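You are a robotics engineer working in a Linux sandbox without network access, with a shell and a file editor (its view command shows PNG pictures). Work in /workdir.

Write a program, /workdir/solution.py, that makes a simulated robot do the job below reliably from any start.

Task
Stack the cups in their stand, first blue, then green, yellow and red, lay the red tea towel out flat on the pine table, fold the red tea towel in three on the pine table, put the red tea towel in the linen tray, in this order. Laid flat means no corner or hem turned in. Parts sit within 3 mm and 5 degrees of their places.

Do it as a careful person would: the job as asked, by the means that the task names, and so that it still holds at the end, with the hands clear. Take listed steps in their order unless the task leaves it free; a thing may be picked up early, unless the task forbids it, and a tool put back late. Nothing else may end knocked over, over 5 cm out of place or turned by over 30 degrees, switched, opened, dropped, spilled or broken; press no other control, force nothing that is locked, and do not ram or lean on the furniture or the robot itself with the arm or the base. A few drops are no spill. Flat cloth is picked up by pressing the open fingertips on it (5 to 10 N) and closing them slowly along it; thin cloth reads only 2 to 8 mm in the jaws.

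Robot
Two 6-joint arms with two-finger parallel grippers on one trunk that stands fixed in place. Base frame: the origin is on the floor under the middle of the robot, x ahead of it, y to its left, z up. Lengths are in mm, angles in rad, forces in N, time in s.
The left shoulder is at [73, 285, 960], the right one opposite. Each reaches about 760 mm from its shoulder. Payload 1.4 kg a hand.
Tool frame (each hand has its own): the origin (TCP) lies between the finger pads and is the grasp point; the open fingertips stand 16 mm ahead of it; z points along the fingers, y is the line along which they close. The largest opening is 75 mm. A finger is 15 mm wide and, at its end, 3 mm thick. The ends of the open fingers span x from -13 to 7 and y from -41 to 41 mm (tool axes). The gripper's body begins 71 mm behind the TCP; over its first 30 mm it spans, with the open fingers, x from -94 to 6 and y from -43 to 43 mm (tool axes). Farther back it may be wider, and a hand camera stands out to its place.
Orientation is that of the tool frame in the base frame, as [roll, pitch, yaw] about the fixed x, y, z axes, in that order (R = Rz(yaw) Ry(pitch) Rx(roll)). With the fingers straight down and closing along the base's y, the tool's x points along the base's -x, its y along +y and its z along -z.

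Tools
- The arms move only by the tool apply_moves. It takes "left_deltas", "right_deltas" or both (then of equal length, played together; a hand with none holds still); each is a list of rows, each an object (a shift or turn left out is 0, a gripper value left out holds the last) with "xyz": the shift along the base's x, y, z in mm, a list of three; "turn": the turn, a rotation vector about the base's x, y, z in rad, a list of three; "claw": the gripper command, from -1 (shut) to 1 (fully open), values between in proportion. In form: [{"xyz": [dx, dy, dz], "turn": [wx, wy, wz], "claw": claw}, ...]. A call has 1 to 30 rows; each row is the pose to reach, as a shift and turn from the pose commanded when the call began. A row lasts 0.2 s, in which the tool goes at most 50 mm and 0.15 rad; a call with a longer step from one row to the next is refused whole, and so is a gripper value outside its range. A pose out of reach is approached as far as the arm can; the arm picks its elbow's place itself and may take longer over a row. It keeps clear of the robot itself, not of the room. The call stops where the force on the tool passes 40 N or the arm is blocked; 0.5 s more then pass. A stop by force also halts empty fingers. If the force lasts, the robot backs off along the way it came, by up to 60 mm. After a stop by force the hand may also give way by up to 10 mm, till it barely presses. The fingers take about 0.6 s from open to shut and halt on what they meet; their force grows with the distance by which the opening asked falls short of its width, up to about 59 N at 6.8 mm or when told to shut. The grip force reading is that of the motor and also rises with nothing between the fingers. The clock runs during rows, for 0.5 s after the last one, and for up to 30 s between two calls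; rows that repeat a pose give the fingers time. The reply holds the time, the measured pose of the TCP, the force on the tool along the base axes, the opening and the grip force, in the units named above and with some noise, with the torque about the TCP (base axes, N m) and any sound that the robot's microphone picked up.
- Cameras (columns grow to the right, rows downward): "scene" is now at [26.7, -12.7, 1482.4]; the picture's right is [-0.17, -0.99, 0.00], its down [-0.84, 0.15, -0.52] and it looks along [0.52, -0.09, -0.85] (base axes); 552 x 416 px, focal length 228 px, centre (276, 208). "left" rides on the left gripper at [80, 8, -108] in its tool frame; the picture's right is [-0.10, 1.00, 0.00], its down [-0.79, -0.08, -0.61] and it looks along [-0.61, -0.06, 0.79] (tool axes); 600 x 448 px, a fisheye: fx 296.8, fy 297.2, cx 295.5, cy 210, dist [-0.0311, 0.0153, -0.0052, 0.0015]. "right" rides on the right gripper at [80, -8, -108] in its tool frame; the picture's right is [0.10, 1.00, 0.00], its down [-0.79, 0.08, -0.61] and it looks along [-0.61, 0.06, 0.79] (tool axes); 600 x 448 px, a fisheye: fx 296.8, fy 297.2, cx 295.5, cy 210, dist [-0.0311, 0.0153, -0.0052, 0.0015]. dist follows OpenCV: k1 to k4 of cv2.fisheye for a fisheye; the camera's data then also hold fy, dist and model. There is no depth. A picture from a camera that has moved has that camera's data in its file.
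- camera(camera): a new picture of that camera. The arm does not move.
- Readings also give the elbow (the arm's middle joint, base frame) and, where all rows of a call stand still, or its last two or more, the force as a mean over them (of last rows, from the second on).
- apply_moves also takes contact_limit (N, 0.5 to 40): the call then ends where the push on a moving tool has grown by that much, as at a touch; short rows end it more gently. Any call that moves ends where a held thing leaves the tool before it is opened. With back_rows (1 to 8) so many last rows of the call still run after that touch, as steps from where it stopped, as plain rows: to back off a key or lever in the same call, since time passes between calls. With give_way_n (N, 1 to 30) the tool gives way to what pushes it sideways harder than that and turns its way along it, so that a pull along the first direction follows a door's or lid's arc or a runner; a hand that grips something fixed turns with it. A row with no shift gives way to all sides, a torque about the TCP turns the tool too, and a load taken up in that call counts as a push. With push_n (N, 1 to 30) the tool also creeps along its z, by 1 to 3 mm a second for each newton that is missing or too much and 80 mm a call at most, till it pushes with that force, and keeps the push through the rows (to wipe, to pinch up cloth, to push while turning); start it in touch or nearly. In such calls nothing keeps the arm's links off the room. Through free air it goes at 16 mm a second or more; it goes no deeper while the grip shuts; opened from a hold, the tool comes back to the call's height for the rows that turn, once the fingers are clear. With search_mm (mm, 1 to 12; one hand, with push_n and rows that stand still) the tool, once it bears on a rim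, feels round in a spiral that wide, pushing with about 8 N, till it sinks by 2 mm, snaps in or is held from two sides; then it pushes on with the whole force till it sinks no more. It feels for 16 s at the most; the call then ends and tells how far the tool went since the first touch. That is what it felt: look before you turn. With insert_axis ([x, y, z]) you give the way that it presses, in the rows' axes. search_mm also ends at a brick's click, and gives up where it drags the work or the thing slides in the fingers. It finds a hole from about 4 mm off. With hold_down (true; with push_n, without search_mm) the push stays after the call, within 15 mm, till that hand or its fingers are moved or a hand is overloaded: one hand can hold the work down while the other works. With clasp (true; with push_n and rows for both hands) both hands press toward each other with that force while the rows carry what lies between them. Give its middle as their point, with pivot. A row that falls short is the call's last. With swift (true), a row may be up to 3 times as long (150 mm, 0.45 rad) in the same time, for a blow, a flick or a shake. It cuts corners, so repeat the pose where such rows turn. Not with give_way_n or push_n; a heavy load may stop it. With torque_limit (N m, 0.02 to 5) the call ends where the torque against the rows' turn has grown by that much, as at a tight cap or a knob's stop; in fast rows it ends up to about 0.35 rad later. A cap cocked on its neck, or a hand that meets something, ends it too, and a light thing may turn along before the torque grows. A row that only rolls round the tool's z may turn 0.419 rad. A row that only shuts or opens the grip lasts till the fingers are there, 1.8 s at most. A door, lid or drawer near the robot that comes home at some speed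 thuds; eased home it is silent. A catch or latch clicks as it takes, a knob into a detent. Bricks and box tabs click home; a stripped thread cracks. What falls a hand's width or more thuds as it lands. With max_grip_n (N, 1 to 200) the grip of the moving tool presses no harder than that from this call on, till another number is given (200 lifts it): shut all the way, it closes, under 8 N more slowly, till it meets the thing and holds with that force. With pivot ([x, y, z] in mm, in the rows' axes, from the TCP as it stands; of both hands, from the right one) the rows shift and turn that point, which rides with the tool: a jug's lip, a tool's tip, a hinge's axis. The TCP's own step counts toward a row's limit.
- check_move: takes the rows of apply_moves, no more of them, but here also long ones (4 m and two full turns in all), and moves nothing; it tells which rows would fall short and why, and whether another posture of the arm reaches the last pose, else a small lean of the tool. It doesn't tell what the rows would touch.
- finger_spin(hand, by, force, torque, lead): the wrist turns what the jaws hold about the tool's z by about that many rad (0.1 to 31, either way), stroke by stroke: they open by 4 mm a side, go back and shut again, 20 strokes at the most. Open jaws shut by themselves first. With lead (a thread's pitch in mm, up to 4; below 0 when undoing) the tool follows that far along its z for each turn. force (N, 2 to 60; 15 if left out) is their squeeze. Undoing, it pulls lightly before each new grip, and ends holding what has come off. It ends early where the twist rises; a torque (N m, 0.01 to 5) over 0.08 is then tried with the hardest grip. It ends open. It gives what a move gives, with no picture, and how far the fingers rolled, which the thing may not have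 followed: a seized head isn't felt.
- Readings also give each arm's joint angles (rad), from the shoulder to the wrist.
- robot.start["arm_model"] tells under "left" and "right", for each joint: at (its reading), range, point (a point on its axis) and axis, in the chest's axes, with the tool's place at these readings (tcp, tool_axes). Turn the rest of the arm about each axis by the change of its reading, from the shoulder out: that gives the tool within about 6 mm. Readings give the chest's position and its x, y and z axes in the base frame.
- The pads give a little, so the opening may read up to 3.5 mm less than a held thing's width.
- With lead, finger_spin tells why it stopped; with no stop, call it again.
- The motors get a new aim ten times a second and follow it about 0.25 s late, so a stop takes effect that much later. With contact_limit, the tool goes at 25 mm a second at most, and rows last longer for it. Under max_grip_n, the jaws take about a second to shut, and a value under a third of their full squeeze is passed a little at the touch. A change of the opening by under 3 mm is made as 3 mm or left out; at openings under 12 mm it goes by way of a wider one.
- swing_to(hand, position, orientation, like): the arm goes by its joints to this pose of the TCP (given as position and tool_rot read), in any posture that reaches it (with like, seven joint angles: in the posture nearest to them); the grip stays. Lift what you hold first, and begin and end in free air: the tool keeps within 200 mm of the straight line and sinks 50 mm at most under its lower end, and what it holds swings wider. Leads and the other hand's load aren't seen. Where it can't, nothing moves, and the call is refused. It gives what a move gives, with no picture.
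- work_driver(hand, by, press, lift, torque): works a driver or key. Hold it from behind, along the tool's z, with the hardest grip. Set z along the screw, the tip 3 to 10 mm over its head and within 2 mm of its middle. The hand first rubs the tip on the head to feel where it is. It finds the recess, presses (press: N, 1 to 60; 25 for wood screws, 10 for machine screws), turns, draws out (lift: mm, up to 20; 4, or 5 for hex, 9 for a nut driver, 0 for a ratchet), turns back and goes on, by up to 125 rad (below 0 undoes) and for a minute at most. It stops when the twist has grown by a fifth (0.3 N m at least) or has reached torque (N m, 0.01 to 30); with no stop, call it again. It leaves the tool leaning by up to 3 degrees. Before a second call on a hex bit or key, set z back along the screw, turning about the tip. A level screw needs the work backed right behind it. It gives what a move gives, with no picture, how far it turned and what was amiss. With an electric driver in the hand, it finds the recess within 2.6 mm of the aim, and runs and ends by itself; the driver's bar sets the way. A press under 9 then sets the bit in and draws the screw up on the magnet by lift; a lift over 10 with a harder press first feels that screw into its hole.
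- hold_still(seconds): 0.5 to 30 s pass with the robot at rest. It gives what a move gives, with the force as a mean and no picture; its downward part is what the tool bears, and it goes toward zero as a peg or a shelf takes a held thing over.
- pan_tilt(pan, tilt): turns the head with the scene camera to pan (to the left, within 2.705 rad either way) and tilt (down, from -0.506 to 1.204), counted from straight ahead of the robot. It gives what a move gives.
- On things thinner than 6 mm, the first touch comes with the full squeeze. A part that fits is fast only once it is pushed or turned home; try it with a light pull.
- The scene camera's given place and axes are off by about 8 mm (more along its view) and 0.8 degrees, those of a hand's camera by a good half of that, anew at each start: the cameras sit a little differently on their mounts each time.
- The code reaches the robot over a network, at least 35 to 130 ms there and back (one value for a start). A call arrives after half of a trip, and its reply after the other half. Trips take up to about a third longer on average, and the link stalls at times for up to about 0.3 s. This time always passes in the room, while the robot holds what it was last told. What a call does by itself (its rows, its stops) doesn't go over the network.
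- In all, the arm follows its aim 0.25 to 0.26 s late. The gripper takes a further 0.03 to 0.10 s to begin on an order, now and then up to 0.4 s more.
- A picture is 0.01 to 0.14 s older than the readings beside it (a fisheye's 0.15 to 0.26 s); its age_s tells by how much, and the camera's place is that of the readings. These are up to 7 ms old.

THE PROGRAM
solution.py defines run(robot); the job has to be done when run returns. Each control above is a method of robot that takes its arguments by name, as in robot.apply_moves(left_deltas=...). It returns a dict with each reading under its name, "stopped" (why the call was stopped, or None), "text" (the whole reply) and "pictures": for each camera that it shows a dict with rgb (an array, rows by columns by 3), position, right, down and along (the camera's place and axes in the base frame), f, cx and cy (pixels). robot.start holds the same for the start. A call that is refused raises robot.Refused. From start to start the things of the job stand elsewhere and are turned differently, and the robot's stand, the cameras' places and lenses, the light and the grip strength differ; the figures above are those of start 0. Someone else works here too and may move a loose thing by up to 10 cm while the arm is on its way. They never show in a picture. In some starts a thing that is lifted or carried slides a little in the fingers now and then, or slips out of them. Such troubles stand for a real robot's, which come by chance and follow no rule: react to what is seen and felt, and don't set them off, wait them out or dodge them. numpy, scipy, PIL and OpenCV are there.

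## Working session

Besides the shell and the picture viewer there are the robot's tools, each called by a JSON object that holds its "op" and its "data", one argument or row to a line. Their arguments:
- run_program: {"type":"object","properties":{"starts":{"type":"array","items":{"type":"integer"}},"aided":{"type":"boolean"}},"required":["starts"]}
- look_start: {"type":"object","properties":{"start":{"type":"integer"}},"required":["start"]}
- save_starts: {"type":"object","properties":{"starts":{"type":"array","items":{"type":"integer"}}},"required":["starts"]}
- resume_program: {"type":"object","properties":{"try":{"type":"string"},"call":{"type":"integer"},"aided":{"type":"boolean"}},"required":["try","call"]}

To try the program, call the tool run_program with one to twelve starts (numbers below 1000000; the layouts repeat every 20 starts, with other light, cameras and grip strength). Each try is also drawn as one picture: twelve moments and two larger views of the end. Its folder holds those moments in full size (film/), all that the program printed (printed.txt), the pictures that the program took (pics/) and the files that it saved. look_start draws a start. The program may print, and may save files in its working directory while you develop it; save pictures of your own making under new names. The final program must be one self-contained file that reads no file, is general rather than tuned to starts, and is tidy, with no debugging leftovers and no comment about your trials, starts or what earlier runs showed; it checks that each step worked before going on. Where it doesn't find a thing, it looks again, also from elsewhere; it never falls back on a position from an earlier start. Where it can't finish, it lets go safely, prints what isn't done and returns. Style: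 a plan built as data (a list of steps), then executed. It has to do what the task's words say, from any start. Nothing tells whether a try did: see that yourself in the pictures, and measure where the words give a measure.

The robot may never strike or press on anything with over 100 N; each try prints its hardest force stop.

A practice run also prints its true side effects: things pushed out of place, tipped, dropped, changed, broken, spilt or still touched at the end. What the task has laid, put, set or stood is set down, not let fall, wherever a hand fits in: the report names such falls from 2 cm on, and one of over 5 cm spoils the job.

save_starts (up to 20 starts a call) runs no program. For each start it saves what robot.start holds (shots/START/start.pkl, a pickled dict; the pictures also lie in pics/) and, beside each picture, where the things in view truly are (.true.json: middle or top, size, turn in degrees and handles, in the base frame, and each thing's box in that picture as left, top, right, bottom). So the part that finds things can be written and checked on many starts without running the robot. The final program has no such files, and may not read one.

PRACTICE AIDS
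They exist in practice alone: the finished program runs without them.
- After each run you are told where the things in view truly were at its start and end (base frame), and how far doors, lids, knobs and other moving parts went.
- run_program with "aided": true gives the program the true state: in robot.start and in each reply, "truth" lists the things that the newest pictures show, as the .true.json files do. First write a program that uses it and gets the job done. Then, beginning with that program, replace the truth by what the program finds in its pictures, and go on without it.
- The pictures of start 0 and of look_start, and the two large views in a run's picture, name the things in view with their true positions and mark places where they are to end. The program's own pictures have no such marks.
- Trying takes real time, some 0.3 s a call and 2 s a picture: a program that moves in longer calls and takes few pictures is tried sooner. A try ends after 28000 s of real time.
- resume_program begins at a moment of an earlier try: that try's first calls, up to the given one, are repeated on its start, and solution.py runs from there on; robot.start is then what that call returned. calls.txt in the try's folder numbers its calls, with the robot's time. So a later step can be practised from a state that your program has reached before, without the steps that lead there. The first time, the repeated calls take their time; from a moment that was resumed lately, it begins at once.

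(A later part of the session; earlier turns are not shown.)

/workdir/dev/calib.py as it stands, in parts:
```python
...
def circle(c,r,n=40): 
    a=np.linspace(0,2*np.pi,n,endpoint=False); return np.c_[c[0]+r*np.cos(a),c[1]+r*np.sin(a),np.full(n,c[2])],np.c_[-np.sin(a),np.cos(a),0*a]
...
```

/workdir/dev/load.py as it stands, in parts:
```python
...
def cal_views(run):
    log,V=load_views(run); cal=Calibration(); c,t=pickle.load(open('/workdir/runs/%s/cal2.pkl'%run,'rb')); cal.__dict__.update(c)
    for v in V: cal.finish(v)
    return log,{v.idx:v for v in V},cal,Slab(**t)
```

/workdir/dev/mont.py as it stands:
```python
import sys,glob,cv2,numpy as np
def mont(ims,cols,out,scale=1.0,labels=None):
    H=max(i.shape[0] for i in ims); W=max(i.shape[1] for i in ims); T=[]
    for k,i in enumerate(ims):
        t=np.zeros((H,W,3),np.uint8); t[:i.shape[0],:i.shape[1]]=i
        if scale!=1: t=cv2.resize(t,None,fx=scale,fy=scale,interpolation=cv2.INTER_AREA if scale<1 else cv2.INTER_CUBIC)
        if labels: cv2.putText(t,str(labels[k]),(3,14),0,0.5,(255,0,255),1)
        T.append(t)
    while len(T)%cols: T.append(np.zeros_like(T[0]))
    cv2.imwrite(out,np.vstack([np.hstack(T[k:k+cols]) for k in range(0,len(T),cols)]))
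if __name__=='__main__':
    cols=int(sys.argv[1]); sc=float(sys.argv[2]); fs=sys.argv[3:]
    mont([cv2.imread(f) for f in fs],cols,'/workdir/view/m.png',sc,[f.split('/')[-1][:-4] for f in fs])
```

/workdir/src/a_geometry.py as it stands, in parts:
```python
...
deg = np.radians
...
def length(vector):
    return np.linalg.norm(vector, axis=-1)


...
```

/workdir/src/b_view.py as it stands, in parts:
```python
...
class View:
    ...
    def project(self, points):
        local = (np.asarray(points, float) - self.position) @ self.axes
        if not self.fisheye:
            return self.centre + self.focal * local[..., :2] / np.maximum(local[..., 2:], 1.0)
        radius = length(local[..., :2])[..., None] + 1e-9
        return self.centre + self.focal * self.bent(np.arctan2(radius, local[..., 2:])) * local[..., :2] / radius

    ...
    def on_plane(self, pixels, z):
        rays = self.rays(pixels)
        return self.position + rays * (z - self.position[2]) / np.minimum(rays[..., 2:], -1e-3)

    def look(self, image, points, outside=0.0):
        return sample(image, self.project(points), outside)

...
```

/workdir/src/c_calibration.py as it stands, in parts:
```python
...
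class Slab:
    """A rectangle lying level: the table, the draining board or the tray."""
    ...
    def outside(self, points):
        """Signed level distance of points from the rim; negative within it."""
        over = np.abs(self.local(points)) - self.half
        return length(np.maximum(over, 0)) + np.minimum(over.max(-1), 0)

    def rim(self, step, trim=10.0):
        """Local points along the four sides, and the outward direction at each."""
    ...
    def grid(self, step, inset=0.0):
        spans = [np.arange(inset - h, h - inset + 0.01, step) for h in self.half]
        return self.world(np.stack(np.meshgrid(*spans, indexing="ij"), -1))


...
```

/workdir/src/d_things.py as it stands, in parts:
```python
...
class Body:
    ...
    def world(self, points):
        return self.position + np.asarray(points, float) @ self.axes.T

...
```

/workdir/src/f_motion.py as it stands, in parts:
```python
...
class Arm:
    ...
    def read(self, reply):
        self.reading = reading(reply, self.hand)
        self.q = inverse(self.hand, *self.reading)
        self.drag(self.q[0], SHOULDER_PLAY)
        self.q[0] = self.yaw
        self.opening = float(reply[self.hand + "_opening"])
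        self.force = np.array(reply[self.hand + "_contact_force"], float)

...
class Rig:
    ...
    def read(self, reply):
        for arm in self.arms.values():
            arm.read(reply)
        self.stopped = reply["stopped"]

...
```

```bash
cd /workdir; grep "TRY\|stop\|towel" runs/021*/trace.txt | cut -c1-130 | head -24; ls runs/021*/pics | grep png | tail -24 | tr '\n' ' '; python3 dev/mont.py 4 0.6 $(ls runs/021*/pics/*right.png | tail -16)
```

```text
114 236s [stopped] stopped in row 12 (right hand): the held thing left the tool; the commanded pose is now the measured one
119 239s TRY 46 4 slow x 350 F 3.2 5.2 1.9 0.5 ok False dt 11.5 open 7.0 7.0 lifted 6.2 6.6
124 256s [stopped] stopped in row 2 (left hand): the held thing left the tool; the commanded pose is now the measured one
129 259s TRY 64 13 four x 403 F 13.0 17.9 0.2 0.1 ok False dt 3.9 open 31.9 31.9 lifted 31.9 31.9
137 273s TRY 46 4 four x 456 F 3.6 6.2 4.9 6.2 ok True dt 6.8 open 2.0 0.0 lifted 2.0 0.0
142 285s [stopped] stopped in row 16 (right hand): the held thing left the tool; the commanded pose is now the measured one
147 288s TRY 64 4 slow x 509 F 7.1 3.9 -0.4 0.6 ok False dt 6.9 open 12.1 12.1 lifted 12.1 12.1
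155 298s TRY 32 4 one x 372 F 6.1 7.7 5.0 5.9 ok True dt 1.5 open 1.5 0.0 lifted 1.5 0.0
163 321s TRY 64 4 one x 425 F 4.2 4.4 3.6 5.0 ok True dt 5.5 open 4.8 2.2 lifted 4.6 2.2
171 331s TRY 32 8 four x 478 F 7.6 7.7 8.0 9.5 ok True dt 2.4 open 1.8 2.0 lifted 1.8 2.0
179 346s TRY 46 8 four x 531 F 7.6 5.9 8.5 6.9 ok True dt 7.0 open 2.6 2.9 lifted 2.4 2.9
185 361s TRY 46 8 one x 394 F 8.7 10.4 8.2 10.1 ok True dt 5.6 open 2.0 5.1 lifted 2.0 2.9
189 366s towel scene 0.52 776.0 [[424, -126, 753], [273, -119, 743], [292, 157, 747], [541, -9, 742]] sides [151. 277. 299. 166.]
193 378s TRY 64 8 four x 447 F 8.0 9.4 8.3 8.4 ok True dt 7.5 open 4.4 0.0 lifted 2.2 0.0
198 389s [stopped] stopped in row 18 (left hand): the held thing left the tool; the commanded pose is now the measured one
201 391s TRY 64 13 slow x 500 F 11.2 14.3 0.3 0.5 ok False dt 6.4 open 6.6 5.5 lifted 6.4 5.5
207 403s TRY 64 13 one x 363 F 15.3 14.9 14.1 15.9 ok True dt 2.6 open 3.7 10.3 lifted 3.7 8.8
213 420s TRY 46 8 slow x 416 F 8.1 9.0 9.1 9.3 ok True dt 9.8 open 2.6 0.0 lifted 2.4 0.0
214 421s [stopped] stopped in row 4 (right hand): the force on the tool passed its limit at 40 N (the readings are from after the 
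221 432s TRY 32 13 slow x 469 F 10.4 14.4 11.5 14.2 ok True dt 3.8 open 0.0 0.0 lifted 0.0 0.0
227 442s TRY 64 8 one x 522 F 6.5 6.8 7.2 8.5 ok True dt 1.1 open 0.0 0.0 lifted 0.0 0.0
233 460s TRY 32 4 slow x 385 F 6.7 7.7 7.4 7.4 ok True dt 9.5 open 1.8 3.1 lifted 1.8 3.1
239 468s TRY 46 4 one x 438 F 2.6 4.4 4.8 3.5 ok True dt 1.6 open 1.8 0.0 lifted 1.8 0.0
245 478s TRY 32 13 four x 491 F 10.3 14.4 10.3 15.4 ok True dt 1.5 open 0.0 0.0 lifted 0.0 0.0
135_scene.png 143_right.png 145_right.png 154_right.png 156_right.png 163_right.png 165_right.png 174_right.png 176_right.png 183_right.png 185_right.png 192_right.png 194_right.png 201_right.png 203_right.png 209_right.png 211_right.png 222_scene.png 286_scene.png 350_scene.png 353_scene.png 
```

View /workdir/view/m.png

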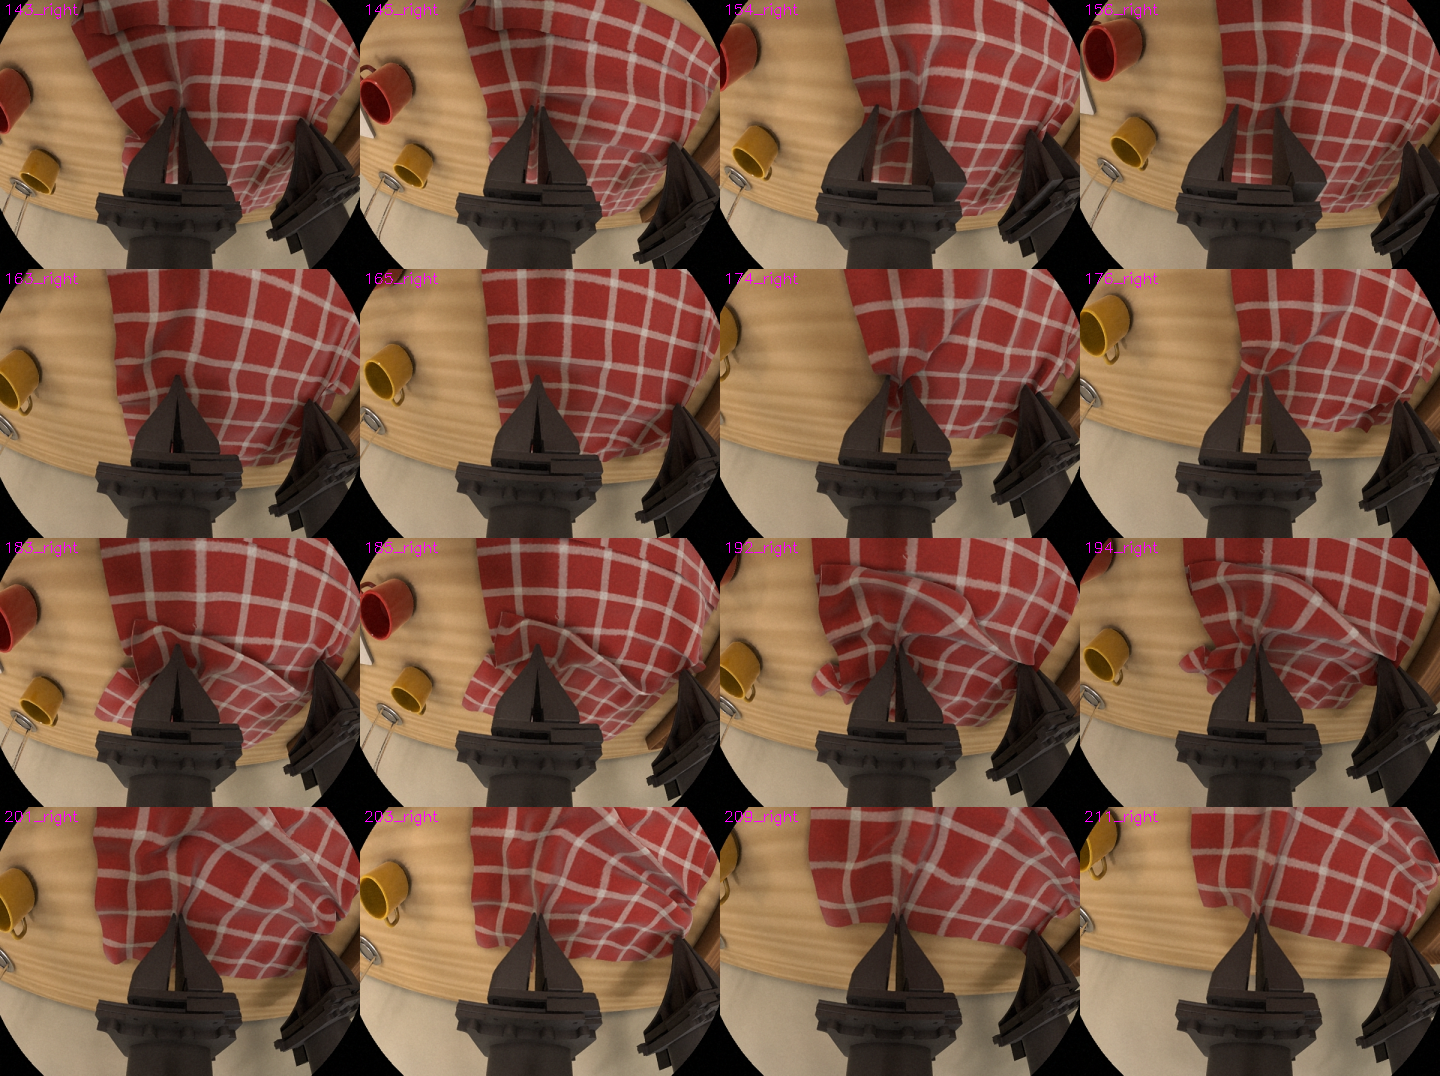

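```bash
cd /workdir; cat > dev/plan.py <<'E'
# plan.py cols step run:call ... : plan views of the lane
exec(open('/workdir/dev/load.py').read())
ims=[];lab=[];cache={}; step=float(sys.argv[2])
for arg in sys.argv[3:]:
    run,call=arg.split(':'); call=int(call)
    if run not in cache: cache[run]=cal_views(run)
    log,V,cal,table=cache[run]; v=V[min(k for k in V if k>=call)]
    m=np.array([table.centre[0],50]); g=Slab(m,0,np.array([270,280.]),742).grid(step)[::-1,::-1]
    im=np.ascontiguousarray(v.look(v.rgb,g)[...,::-1]); U=lambda q:(int((m[1]+280-q[1])/step),int((m[0]+270-q[0])/step))
    for t in v.truth or []:
        if 'towel' in t['name']:
            for p in t['own_corners']: cv2.circle(im,U(v.on_plane(v.project(np.array(p)),742)),4,(255,255,0),1)
    ims.append(im); lab.append('%s:%d %s'%(run[9:],v.idx,v.name))
mont(ims,int(sys.argv[1]),'/workdir/view/m.png',1,lab)
E
python3 dev/plan.py 2 1 020_start15:124 020_start15:126 020_start15:127 020_start15:74
```

```text
(no output)
```

View /workdir/view/m.png

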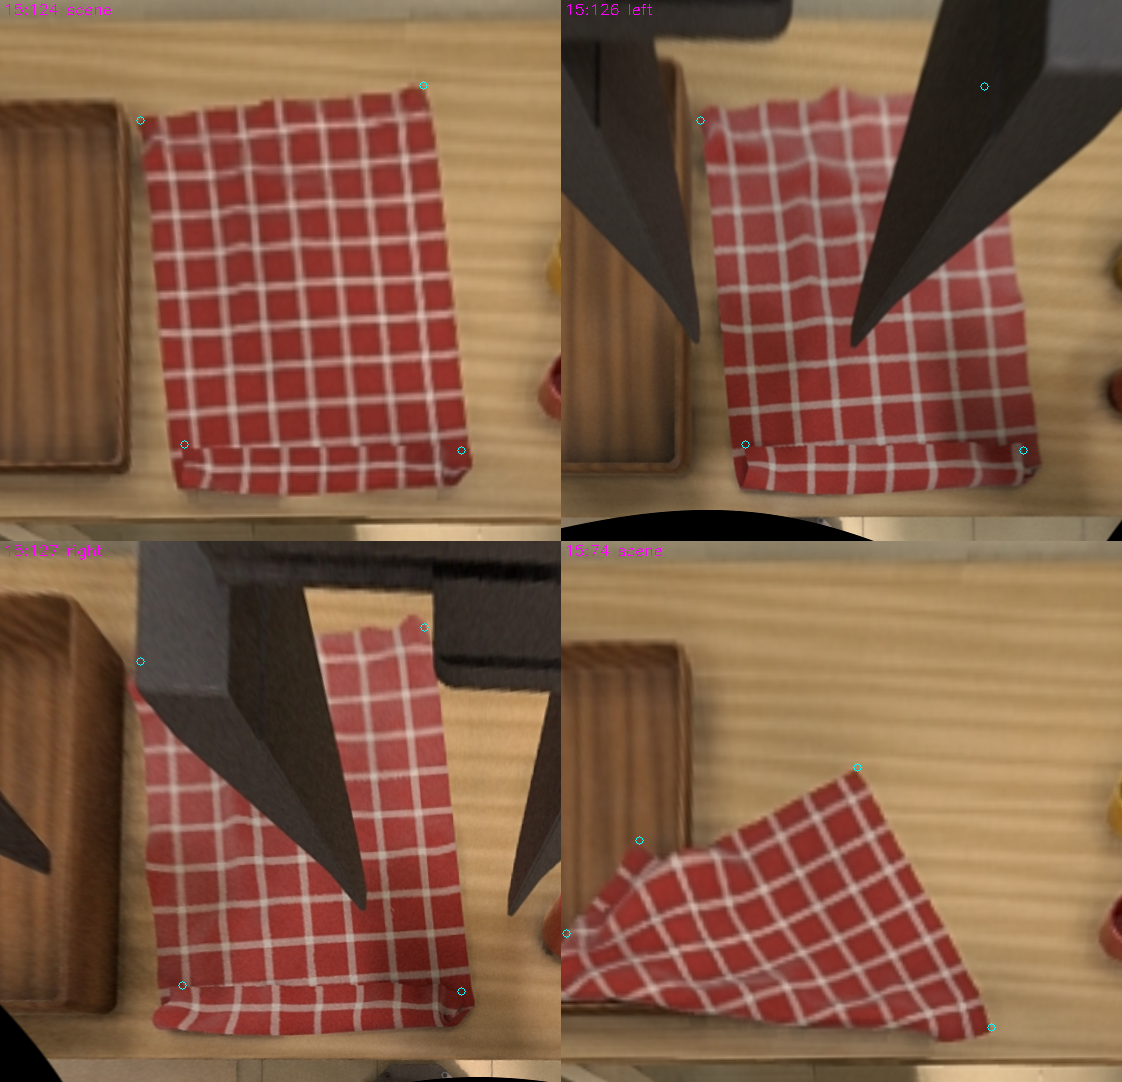

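```bash
cd /workdir; cat > dev/fitflat.py <<'E'
exec(open('/workdir/dev/load.py').read())
for s in range(20):
    d=[]
    for f in glob.glob('shots/%d/pics/*.true.json'%s)+glob.glob('shots/%d/pics/*.true.json'%(s+20)):
        x=json.load(open(f)); d+=x if isinstance(x,list) else x.get('things')
    g=lambda n,k:[x for x in d if n in x['name'] and k in x]
    tr=g('tray','top')[0]['top']; tc=np.array([tr[0]+35,tr[1]-365]); st=np.array(g('stand','centre')[0]['centre']); b=g('board','centre')[0]
    table=Slab(tc,0,np.array([245,505.]),740); tray=Slab(np.array(tr[:2]),0,np.array([175,100.]),0); board=Slab(np.array(b['centre'][:2]),deg(b['yaw']),np.array([95,90.]),0)
    out=[]
    for yaws in (deg([0]),deg([90]),deg(np.arange(60,121,5))):
        best=(-999,)
        for yaw in yaws:
            loc=Slab(np.zeros(2),yaw,np.array([225,150.]),0); pts=loc.world(loc.rim(10,0)[0])
            C=Slab(tc+[0,60],0,np.array([100,120.]),0).grid(5).reshape(-1,3); p=C[:,None]+pts
            c=np.minimum.reduce([-table.outside(p),tray.outside(p),board.outside(p),length((p-st)[...,:2])-42]).min(1)
            if c.max()>best[0]: best=(c.max().round(),np.degrees(yaw).round(),*C[c.argmax()][:2])
        out.append(np.array(best))
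    print(s,tc,'stand',(st[:2]-tc),*out)
E
python3 dev/fitflat.py
```

```text
0 [ 515. -120.] stand [ 141. -367.] [  20.    0.  515. -180.] [  44.   90.  565. -125.] [  44.   90.  565. -125.]
1 [ 515. -120.] stand [  69. -172.] [ 20.   0. 515. -80.] [  31.   90.  575. -140.] [  36.   85.  530. -140.]
2 [515. -20.] stand [  -8. -163.] [ 20.   0. 515.  30.] [ 44.  90. 565. -45.] [ 48.  85. 540. -50.]
3 [515.  30.] stand [  70. -243.] [ 20.   0. 515.   0.] [  6.  90. 430.  60.] [ 13.  75. 540. -25.]
4 [515. -20.] stand [ 138. -319.] [ 20.   0. 515. -80.] [ 38.  90. 570. -20.] [ 38.  90. 570. -20.]
5 [465. -70.] stand [ 118. -210.] [ 20.   0. 465. -45.] [-10.  90. 545. -20.] [-10.  90. 545. -20.]
6 [515. -20.] stand [ 134. -248.] [ 20.   0. 515. -55.] [ 24.  90. 445.  -5.] [ 24.  90. 445.  -5.]
7 [465.  30.] stand [ 154. -346.] [ 20.   0. 465. -30.] [ 35.  90. 405.  30.] [ 35.  90. 405.  30.]
8 [ 515. -120.] stand [  33. -207.] [  20.    0.  515. -115.] [  11.   90.  585. -155.] [  21.   80.  535. -160.]
9 [465.  30.] stand [  74. -237.] [ 20.   0. 465.   5.] [  5.  90. 375.  65.] [  5.  90. 375.  65.]
10 [465.  30.] stand [ 143. -249.] [ 20.   0. 465.  -5.] [ 25.  90. 400.  40.] [ 25.  90. 400.  40.]
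11 [515.  80.] stand [ 160. -180.] [ 20.   0. 515. 115.] [ 30.  90. 450.  90.] [ 30.  90. 450.  90.]
12 [465. -70.] stand [ 126. -335.] [  20.    0.  465. -130.] [ 35.  90. 405. -70.] [ 35.  90. 405. -70.]
13 [565. -20.] stand [  48. -218.] [ 20.   0. 565. -25.] [  0.  90. 505. -55.] [ 11.  70. 580. -45.]
14 [465. -70.] stand [ 136. -205.] [ 20.   0. 465. -60.] [ 19.  90. 390. -75.] [ 19.  90. 390. -75.]
15 [465. -70.] stand [ 133. -331.] [  20.    0.  465. -130.] [ 40.  90. 410. -70.] [ 40.  90. 410. -70.]
16 [515. -20.] stand [  12. -180.] [ 20.   0. 515.  15.] [ 23.  90. 450. -40.] [ 28.  75. 525. -40.]
17 [ 515. -120.] stand [  57. -246.] [  20.    0.  515. -150.] [  9.  90. 435. -90.] [  9.  90. 435. -90.]
18 [465. -70.] stand [ 134. -176.] [ 20.   0. 465. -30.] [ 23.  90. 535. -90.] [ 23.  90. 535. -90.]
19 [565.  30.] stand [ 158. -177.] [ 20.   0. 565.  65.] [ 10.  90. 480.  60.] [ 10.  90. 480.  60.]
```

```bash
cd /workdir; ls; wc -l src/* dev/*; cat src/a_geometry.py src/b_view.py
```

```text
__pycache__
dev
pics
runs
shots
solution.py
src
start0
view
   137 src/a_geometry.py
   166 src/b_view.py
   236 src/c_calibration.py
   340 src/d_things.py
    97 src/e_room.py
   173 src/f_motion.py
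   101 src/g_worker.py
   290 src/h_cups.py
   153 src/i_pinching.py
    60 dev/ba.py
    42 dev/base0.py
     3 dev/build.sh
    22 dev/calcheck.py
   104 dev/calib.py
    13 dev/cam0.py
    38 dev/e1.py
     8 dev/e10.py
    24 dev/e11.py
    16 dev/e2.py
    11 dev/e3.py
    20 dev/e4.py
    16 dev/e5.py
    18 dev/e6.py
    13 dev/e7.py
    14 dev/e8.py
    18 dev/e9.py
    40 dev/fake.py
    18 dev/fitflat.py
    67 dev/harness.py
    20 dev/heapview.py
    32 dev/jointfit.py
     6 dev/jointfit_g.py
    40 dev/kin.py
    38 dev/load.py
    13 dev/mont.py
    38 dev/overlay.py
    13 dev/pics.py
    14 dev/plan.py
    30 dev/plancheck.py
    24 dev/pnp.py
    16 dev/spots.py
    17 dev/stiff.py
    26 dev/thingcheck.py
    99 dev/tw.py
  2684 total
"""Stack four cups in their stand, then spread, fold and put away a tea towel.

Lengths are in mm and angles in rad. "World" poses are the robot's readings corrected by a
calibration that the program makes against the table at the start of the job.
"""
from dataclasses import dataclass, field
from functools import lru_cache
from itertools import combinations, product

import cv2
import numpy as np
from scipy import ndimage
from scipy.optimize import least_squares
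from scipy.spatial.distance import cdist
from scipy.spatial.transform import Rotation

HANDS = ("left", "right")
UP = np.array([0.0, 0.0, 1.0])
deg = np.radians


class Failure(Exception):
    """A step could not be done."""


# ---------------------------------------------------------------- geometry

def rot(vector):
    return cv2.Rodrigues(np.asarray(vector, float))[0]


def rot_z(angle):
    return rot([0.0, 0.0, angle])


def turn_of(matrix):
    return Rotation.from_matrix(matrix).as_rotvec()


def wrap(angle):
    return (angle + np.pi) % (2 * np.pi) - np.pi


def unit(vector):
    vector = np.asarray(vector, float)
    return vector / (np.linalg.norm(vector, axis=-1, keepdims=True) + 1e-12)


def length(vector):
    return np.linalg.norm(vector, axis=-1)


def heading(angle):
    return np.array([np.cos(angle), np.sin(angle), 0.0])


def bearing(vector):
    return float(np.arctan2(vector[1], vector[0]))


def at_height(point, z):
    return np.array([point[0], point[1], z], float)


def tool(yaw, lean=0.0):
    """Tool axes with the fingers down, swung by lean towards the heading yaw (camera behind)."""
    return rot_z(yaw) @ rot([0.0, -lean, 0.0]) @ np.diag([-1.0, 1.0, -1.0])


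def between(a, b, share):
    """The pose that lies the given share of the way from pose a to pose b."""
    return a[0] + share * (b[0] - a[0]), rot(share * turn_of(b[1] @ a[1].T)) @ a[1]


# ---------------------------------------------------------------- arm kinematics

SHOULDER = {"left": np.array([60.0, 300.0, 960.0]), "right": np.array([60.0, -300.0, 960.0])}
SHOULDER_OUT, UPPER_ARM, FOREARM, FOREARM_BEND = 20.0, 264.0, 252.2, 0.2402
WRIST, HAND_ALONG, HAND_ACROSS = 73.9, 166.4, 44.0
JOINT_LOW = np.array([-2.58, -1.536, 0.42, -1.536, -1.536, -2.059])
JOINT_HIGH = np.array([2.58, 2.059, 3.054, 1.536, 1.536, 2.059])
JOINT_FRICTION = np.array([0.0067, 0.012, 0.012, 0.010, 0.007, 0.006])
SHOULDER_PLAY = 0.0027


def chain(hand, q):
    """Points on the six joint axes, those axes, and the tool's position and axes."""
    out, side = heading(q[0]), heading(q[0] + np.pi / 2)

    def link(angle):
        return np.sin(angle) * out + np.cos(angle) * UP

    pitch = q[1] + q[2] + q[3]
    shoulder = SHOULDER[hand] + SHOULDER_OUT * out
    elbow = shoulder + UPPER_ARM * link(q[1])
    wrist = elbow + FOREARM * link(q[1] + q[2] - FOREARM_BEND)
    centre = wrist + WRIST * link(pitch)
    level = link(pitch + np.pi / 2)
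    z = np.cos(q[4]) * link(pitch) + np.sin(q[4]) * side
    across = np.cos(q[4]) * side - np.sin(q[4]) * link(pitch)
    x = np.cos(q[5]) * level + np.sin(q[5]) * across
    y = np.cos(q[5]) * across - np.sin(q[5]) * level
    points = np.array([SHOULDER[hand], shoulder, elbow, wrist, centre, centre])
    axes = np.array([UP, side, side, side, -level, z])
    return points, axes, centre + HAND_ALONG * z + HAND_ACROSS * x, np.array([x, y, z]).T


def forward(hand, q):
    return chain(hand, q)[2:]


def jacobian(hand, q):
    points, axes, position, _ = chain(hand, q)
    return np.vstack([np.cross(axes, position - points).T, axes.T])


def inverse(hand, position, axes):
    """Joint angles for a tool pose; past the arm's reach the elbow angle runs out of range."""
    centre = position - HAND_ALONG * axes[:, 2] - HAND_ACROSS * axes[:, 0] - SHOULDER[hand]
    yaw = bearing(centre)
    x, _, z = (rot_z(-yaw) @ axes).T
    pitch = np.arctan2(z[0], z[2]) % (2 * np.pi)
    out = np.hypot(centre[0], centre[1]) - SHOULDER_OUT - WRIST * np.sin(pitch)
    up = centre[2] - WRIST * np.cos(pitch)
    cosine = (out ** 2 + up ** 2 - UPPER_ARM ** 2 - FOREARM ** 2) / (2 * UPPER_ARM * FOREARM)
    bend = np.arccos(np.clip(cosine, -1, 1))
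    lift = np.arctan2(out, up) - np.arctan2(FOREARM * np.sin(bend), UPPER_ARM + FOREARM * np.cos(bend))
    level = np.array([np.cos(pitch), 0.0, -np.sin(pitch)])
    swing = np.arcsin(np.clip(z[1], -1, 1))
    across = np.array([-z[1] * np.sin(pitch), np.cos(swing), -z[1] * np.cos(pitch)])
    elbow = bend + FOREARM_BEND
    return np.array([yaw, lift, elbow - max(cosine - 1, 0), pitch - lift - elbow, swing,
                     np.arctan2(x @ across, x @ level)])


def joint_margin(q):
    return float(min((q - JOINT_LOW).min(), (JOINT_HIGH - q).min()))


# ---------------------------------------------------------------- pictures

WOOD_CHROMA = np.array([0.215, 0.375])
FINGER_TIP = np.array([5.0, 39.3, 16.0])


def sample(image, pixels, outside=0.0):
    """Bilinear samples of an image at pixel positions of any shape."""
    flat = np.nan_to_num(np.asarray(pixels, np.float32), nan=-9.0).reshape(-1, 2)
    padded = np.resize(flat, (-(-len(flat) // 1024), 1024, 2))
    values = cv2.remap(image, np.clip(padded, -9, 3000), None, cv2.INTER_LINEAR,
                       borderValue=(outside,) * 4)
    return values.reshape(-1, *image.shape[2:])[:len(flat)].reshape(pixels.shape[:-1] + image.shape[2:])


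def blur(image, sigma):
    return cv2.GaussianBlur(image, (0, 0), sigma)


def ramp(values, low, high):
    return np.clip((values - low) / (high - low), 0, 1).astype(np.float32)


class View:
    """One picture, with the pose of its camera in the world."""

    def __init__(self, name, picture, arm=None):
        self.name, self.picture = name, picture
        if arm:
            self.q, self.opening, self.tool, self.read_tool = arm.q, arm.opening, arm.pose, arm.reading
        self.fisheye = picture.get("model") == "fisheye"
        self.focal = np.array([picture["f"], picture.get("fy", picture["f"])], float)
        self.centre = np.array([picture["cx"], picture["cy"]], float)
        u, _, vt = np.linalg.svd(np.array([picture[k] for k in ("right", "down", "along")], float).T)
        self.given = np.array(picture["position"], float), u @ vt
        self.position, self.axes = self.given
        self.rgb = np.asarray(picture["rgb"])
        logs = np.log(blur(self.rgb.astype(np.float32), 0.6) + 8)
        self.light = logs.mean(2)
        self.raw_chroma = np.dstack([logs[..., 0] - logs[..., 1], logs[..., 1] - logs[..., 2]])
        self.chroma, self.scores = self.raw_chroma, {}
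        self.clear = self.lens()

    def lens(self):
        """1 where the lens shows anything."""
        rim = 1.045 * self.focal[0] if self.fisheye else np.inf
        return (length(self.pixel_grid() - self.centre) < rim).astype(np.float32)

    def pixel_grid(self):
        return np.dstack(np.meshgrid(*map(np.arange, self.light.shape[::-1]))).astype(np.float32)

    def bent(self, angle):
        square, k = angle * angle, self.picture["dist"]
        return angle * (1 + square * (k[0] + square * (k[1] + square * (k[2] + square * k[3]))))

    def project(self, points):
        local = (np.asarray(points, float) - self.position) @ self.axes
        if not self.fisheye:
            return self.centre + self.focal * local[..., :2] / np.maximum(local[..., 2:], 1.0)
        radius = length(local[..., :2])[..., None] + 1e-9
        return self.centre + self.focal * self.bent(np.arctan2(radius, local[..., 2:])) * local[..., :2] / radius

    def own_rays(self, pixels):
        """Unit rays through pixels, in the camera's axes."""
        flat = (np.asarray(pixels, float) - self.centre) / self.focal
        depth = np.ones(flat.shape[:-1] + (1,))
        if self.fisheye:
            radius = length(flat)[..., None] + 1e-9
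            angle = radius.copy()
            for _ in range(4):
                angle += radius - self.bent(angle)
            flat, depth = flat / radius * np.sin(angle), np.cos(angle)
        return unit(np.concatenate([flat, depth], -1))

    def rays(self, pixels):
        return self.own_rays(pixels) @ self.axes.T

    def on_plane(self, pixels, z):
        rays = self.rays(pixels)
        return self.position + rays * (z - self.position[2]) / np.minimum(rays[..., 2:], -1e-3)

    def look(self, image, points, outside=0.0):
        return sample(image, self.project(points), outside)

    def sees(self, points):
        return self.look(self.clear, points) > 0.99

    def features(self):
        return np.dstack([0.7 * self.light, 1.5 * self.chroma])

    def normals(self, points, outward):
        """Pixels of outline points and the outline's unit normals there, pointing outward.

        outward holds two world vectors for each point: the tangent, and a way out of the shape."""
        pixels = self.project(points)
        tangent = unit(self.project(points + outward[:, 0]) - pixels)
        normal = np.c_[-tangent[:, 1], tangent[:, 0]]
        away = ((self.project(points + outward[:, 1]) - pixels) * normal).sum(1)
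        return pixels, normal * np.where(away < 0, -1, 1)[:, None]

    def cover(self, points, grow=0):
        """Mask of the convex hull of world points."""
        mask = np.zeros(self.light.shape, np.uint8)
        pixels = np.clip(self.project(points.reshape(-1, 3)), -2000, 2000)
        cv2.fillConvexPoly(mask, cv2.convexHull(np.round(pixels * 8).astype(np.int32)), 1, shift=3)
        return cv2.dilate(mask, np.ones((2 * grow + 1,) * 2, np.uint8)) > 0

    def mask_gripper(self, position, axes):
        """Marks the pixels that this camera's own hand covers."""
        self.clear = self.lens()
        for part in gripper_parts(self.opening)[:5]:
            self.clear[self.cover(position + lattice(part, 15.0) @ axes.T, 3)] = 0


def box(xs, ys, zs):
    return np.array([[x, y, z] for x in xs for y in ys for z in zs], float)


def lattice(corners, step):
    """Points at most a step apart on all lines between the corners of a convex part."""
    lines = [np.linspace(a, b, int(length(a - b) / step) + 2) for a, b in combinations(corners, 2)]
    return np.vstack(lines)


def gripper_parts(opening):
    """Corners of the hand's convex parts in tool axes: fingers, palm, wrist, camera and its stalk."""
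    tip = np.array([[7, 0, 16], [7, 3, 16], [-3, 0, 16], [-3, 3, 16], [8, 0, -8], [7, 9, -8], [-26, 0, -8], [-26, 6, -8]])
    root = np.array([[8, 0, -8], [7, 9, -8], [-26, 0, -8], [-26, 6, -8], [9, 0, -66], [9, 27, -58], [8, 20, -36],
                     [-92, 0, -54], [-92, 24, -54]])
    fingers = [(part + [0, opening / 2, 0]) * [1, side, 1] for part in (tip, root) for side in (1, -1)]
    return fingers + [box((6, -94), (-45, 45), (-66, -88)), box((-14, -128), (-45, 45), (-140, -215)),
                      box((-14, -93), (-32, 32), (-85, -140)),
                      np.array([[x, y, z] for x, z in ((91, -107), (102, -123), (84, -140), (68, -119)) for y in (-22, 22)]),
                      box((-14, 75), (-12, 12), (-121, -129))]


def strongest_step(profiles, offsets, sharpness=0.3):
    """Where each sampled profile of edge strength peaks, and how strongly."""
    index = (profiles * np.exp(-sharpness * (offsets / offsets[-1]) ** 2)).argmax(1)
    inside = (index > 0) & (index < len(offsets) - 1)
    return offsets[index], profiles[np.arange(len(index)), index] * inside


def finger_tip_pixels(views):
    """Pixels of the open fingertips, from pictures with differing backgrounds; None if unclear."""
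    view = views[0]
    light = np.max([np.log(blur(v.rgb.astype(np.float32), 0.7).max(2) + 8) for v in views], 0)
    position, axes = view.tool
    shifts = np.dstack(np.meshgrid(*[np.arange(-14, 14.1, 0.5)] * 2)).reshape(-1, 1, 2)
    found = []
    for side in (1, -1):
        outline = np.array([[-9, -1.2, 0], [0, -1.2, 0], [0, 1.2, 0], [-2, 7.5, -17]]) * [1, side, 1]
        tip = FINGER_TIP * [1, side, 1]
        corners = view.project(position + (tip + outline) @ axes.T)
        points, normals = [], []
        for a, b, count in zip(corners, corners[1:], (10, 8, 10)):
            points += [a + (b - a) * t for t in np.linspace(0.15, 0.85, count)]
            normals += [unit([b[1] - a[1], a[0] - b[0]]) * side] * count
        points, normals = np.array(points) + shifts, 1.5 * np.array(normals)
        score = np.clip(sample(light, points + normals) - sample(light, points - normals), -0.2, 1.5).mean(1)
        if score.max() < 0.15:
            return None
        found.append(view.project(position + axes @ tip) + shifts[score.argmax(), 0])
    return np.array(found)
```

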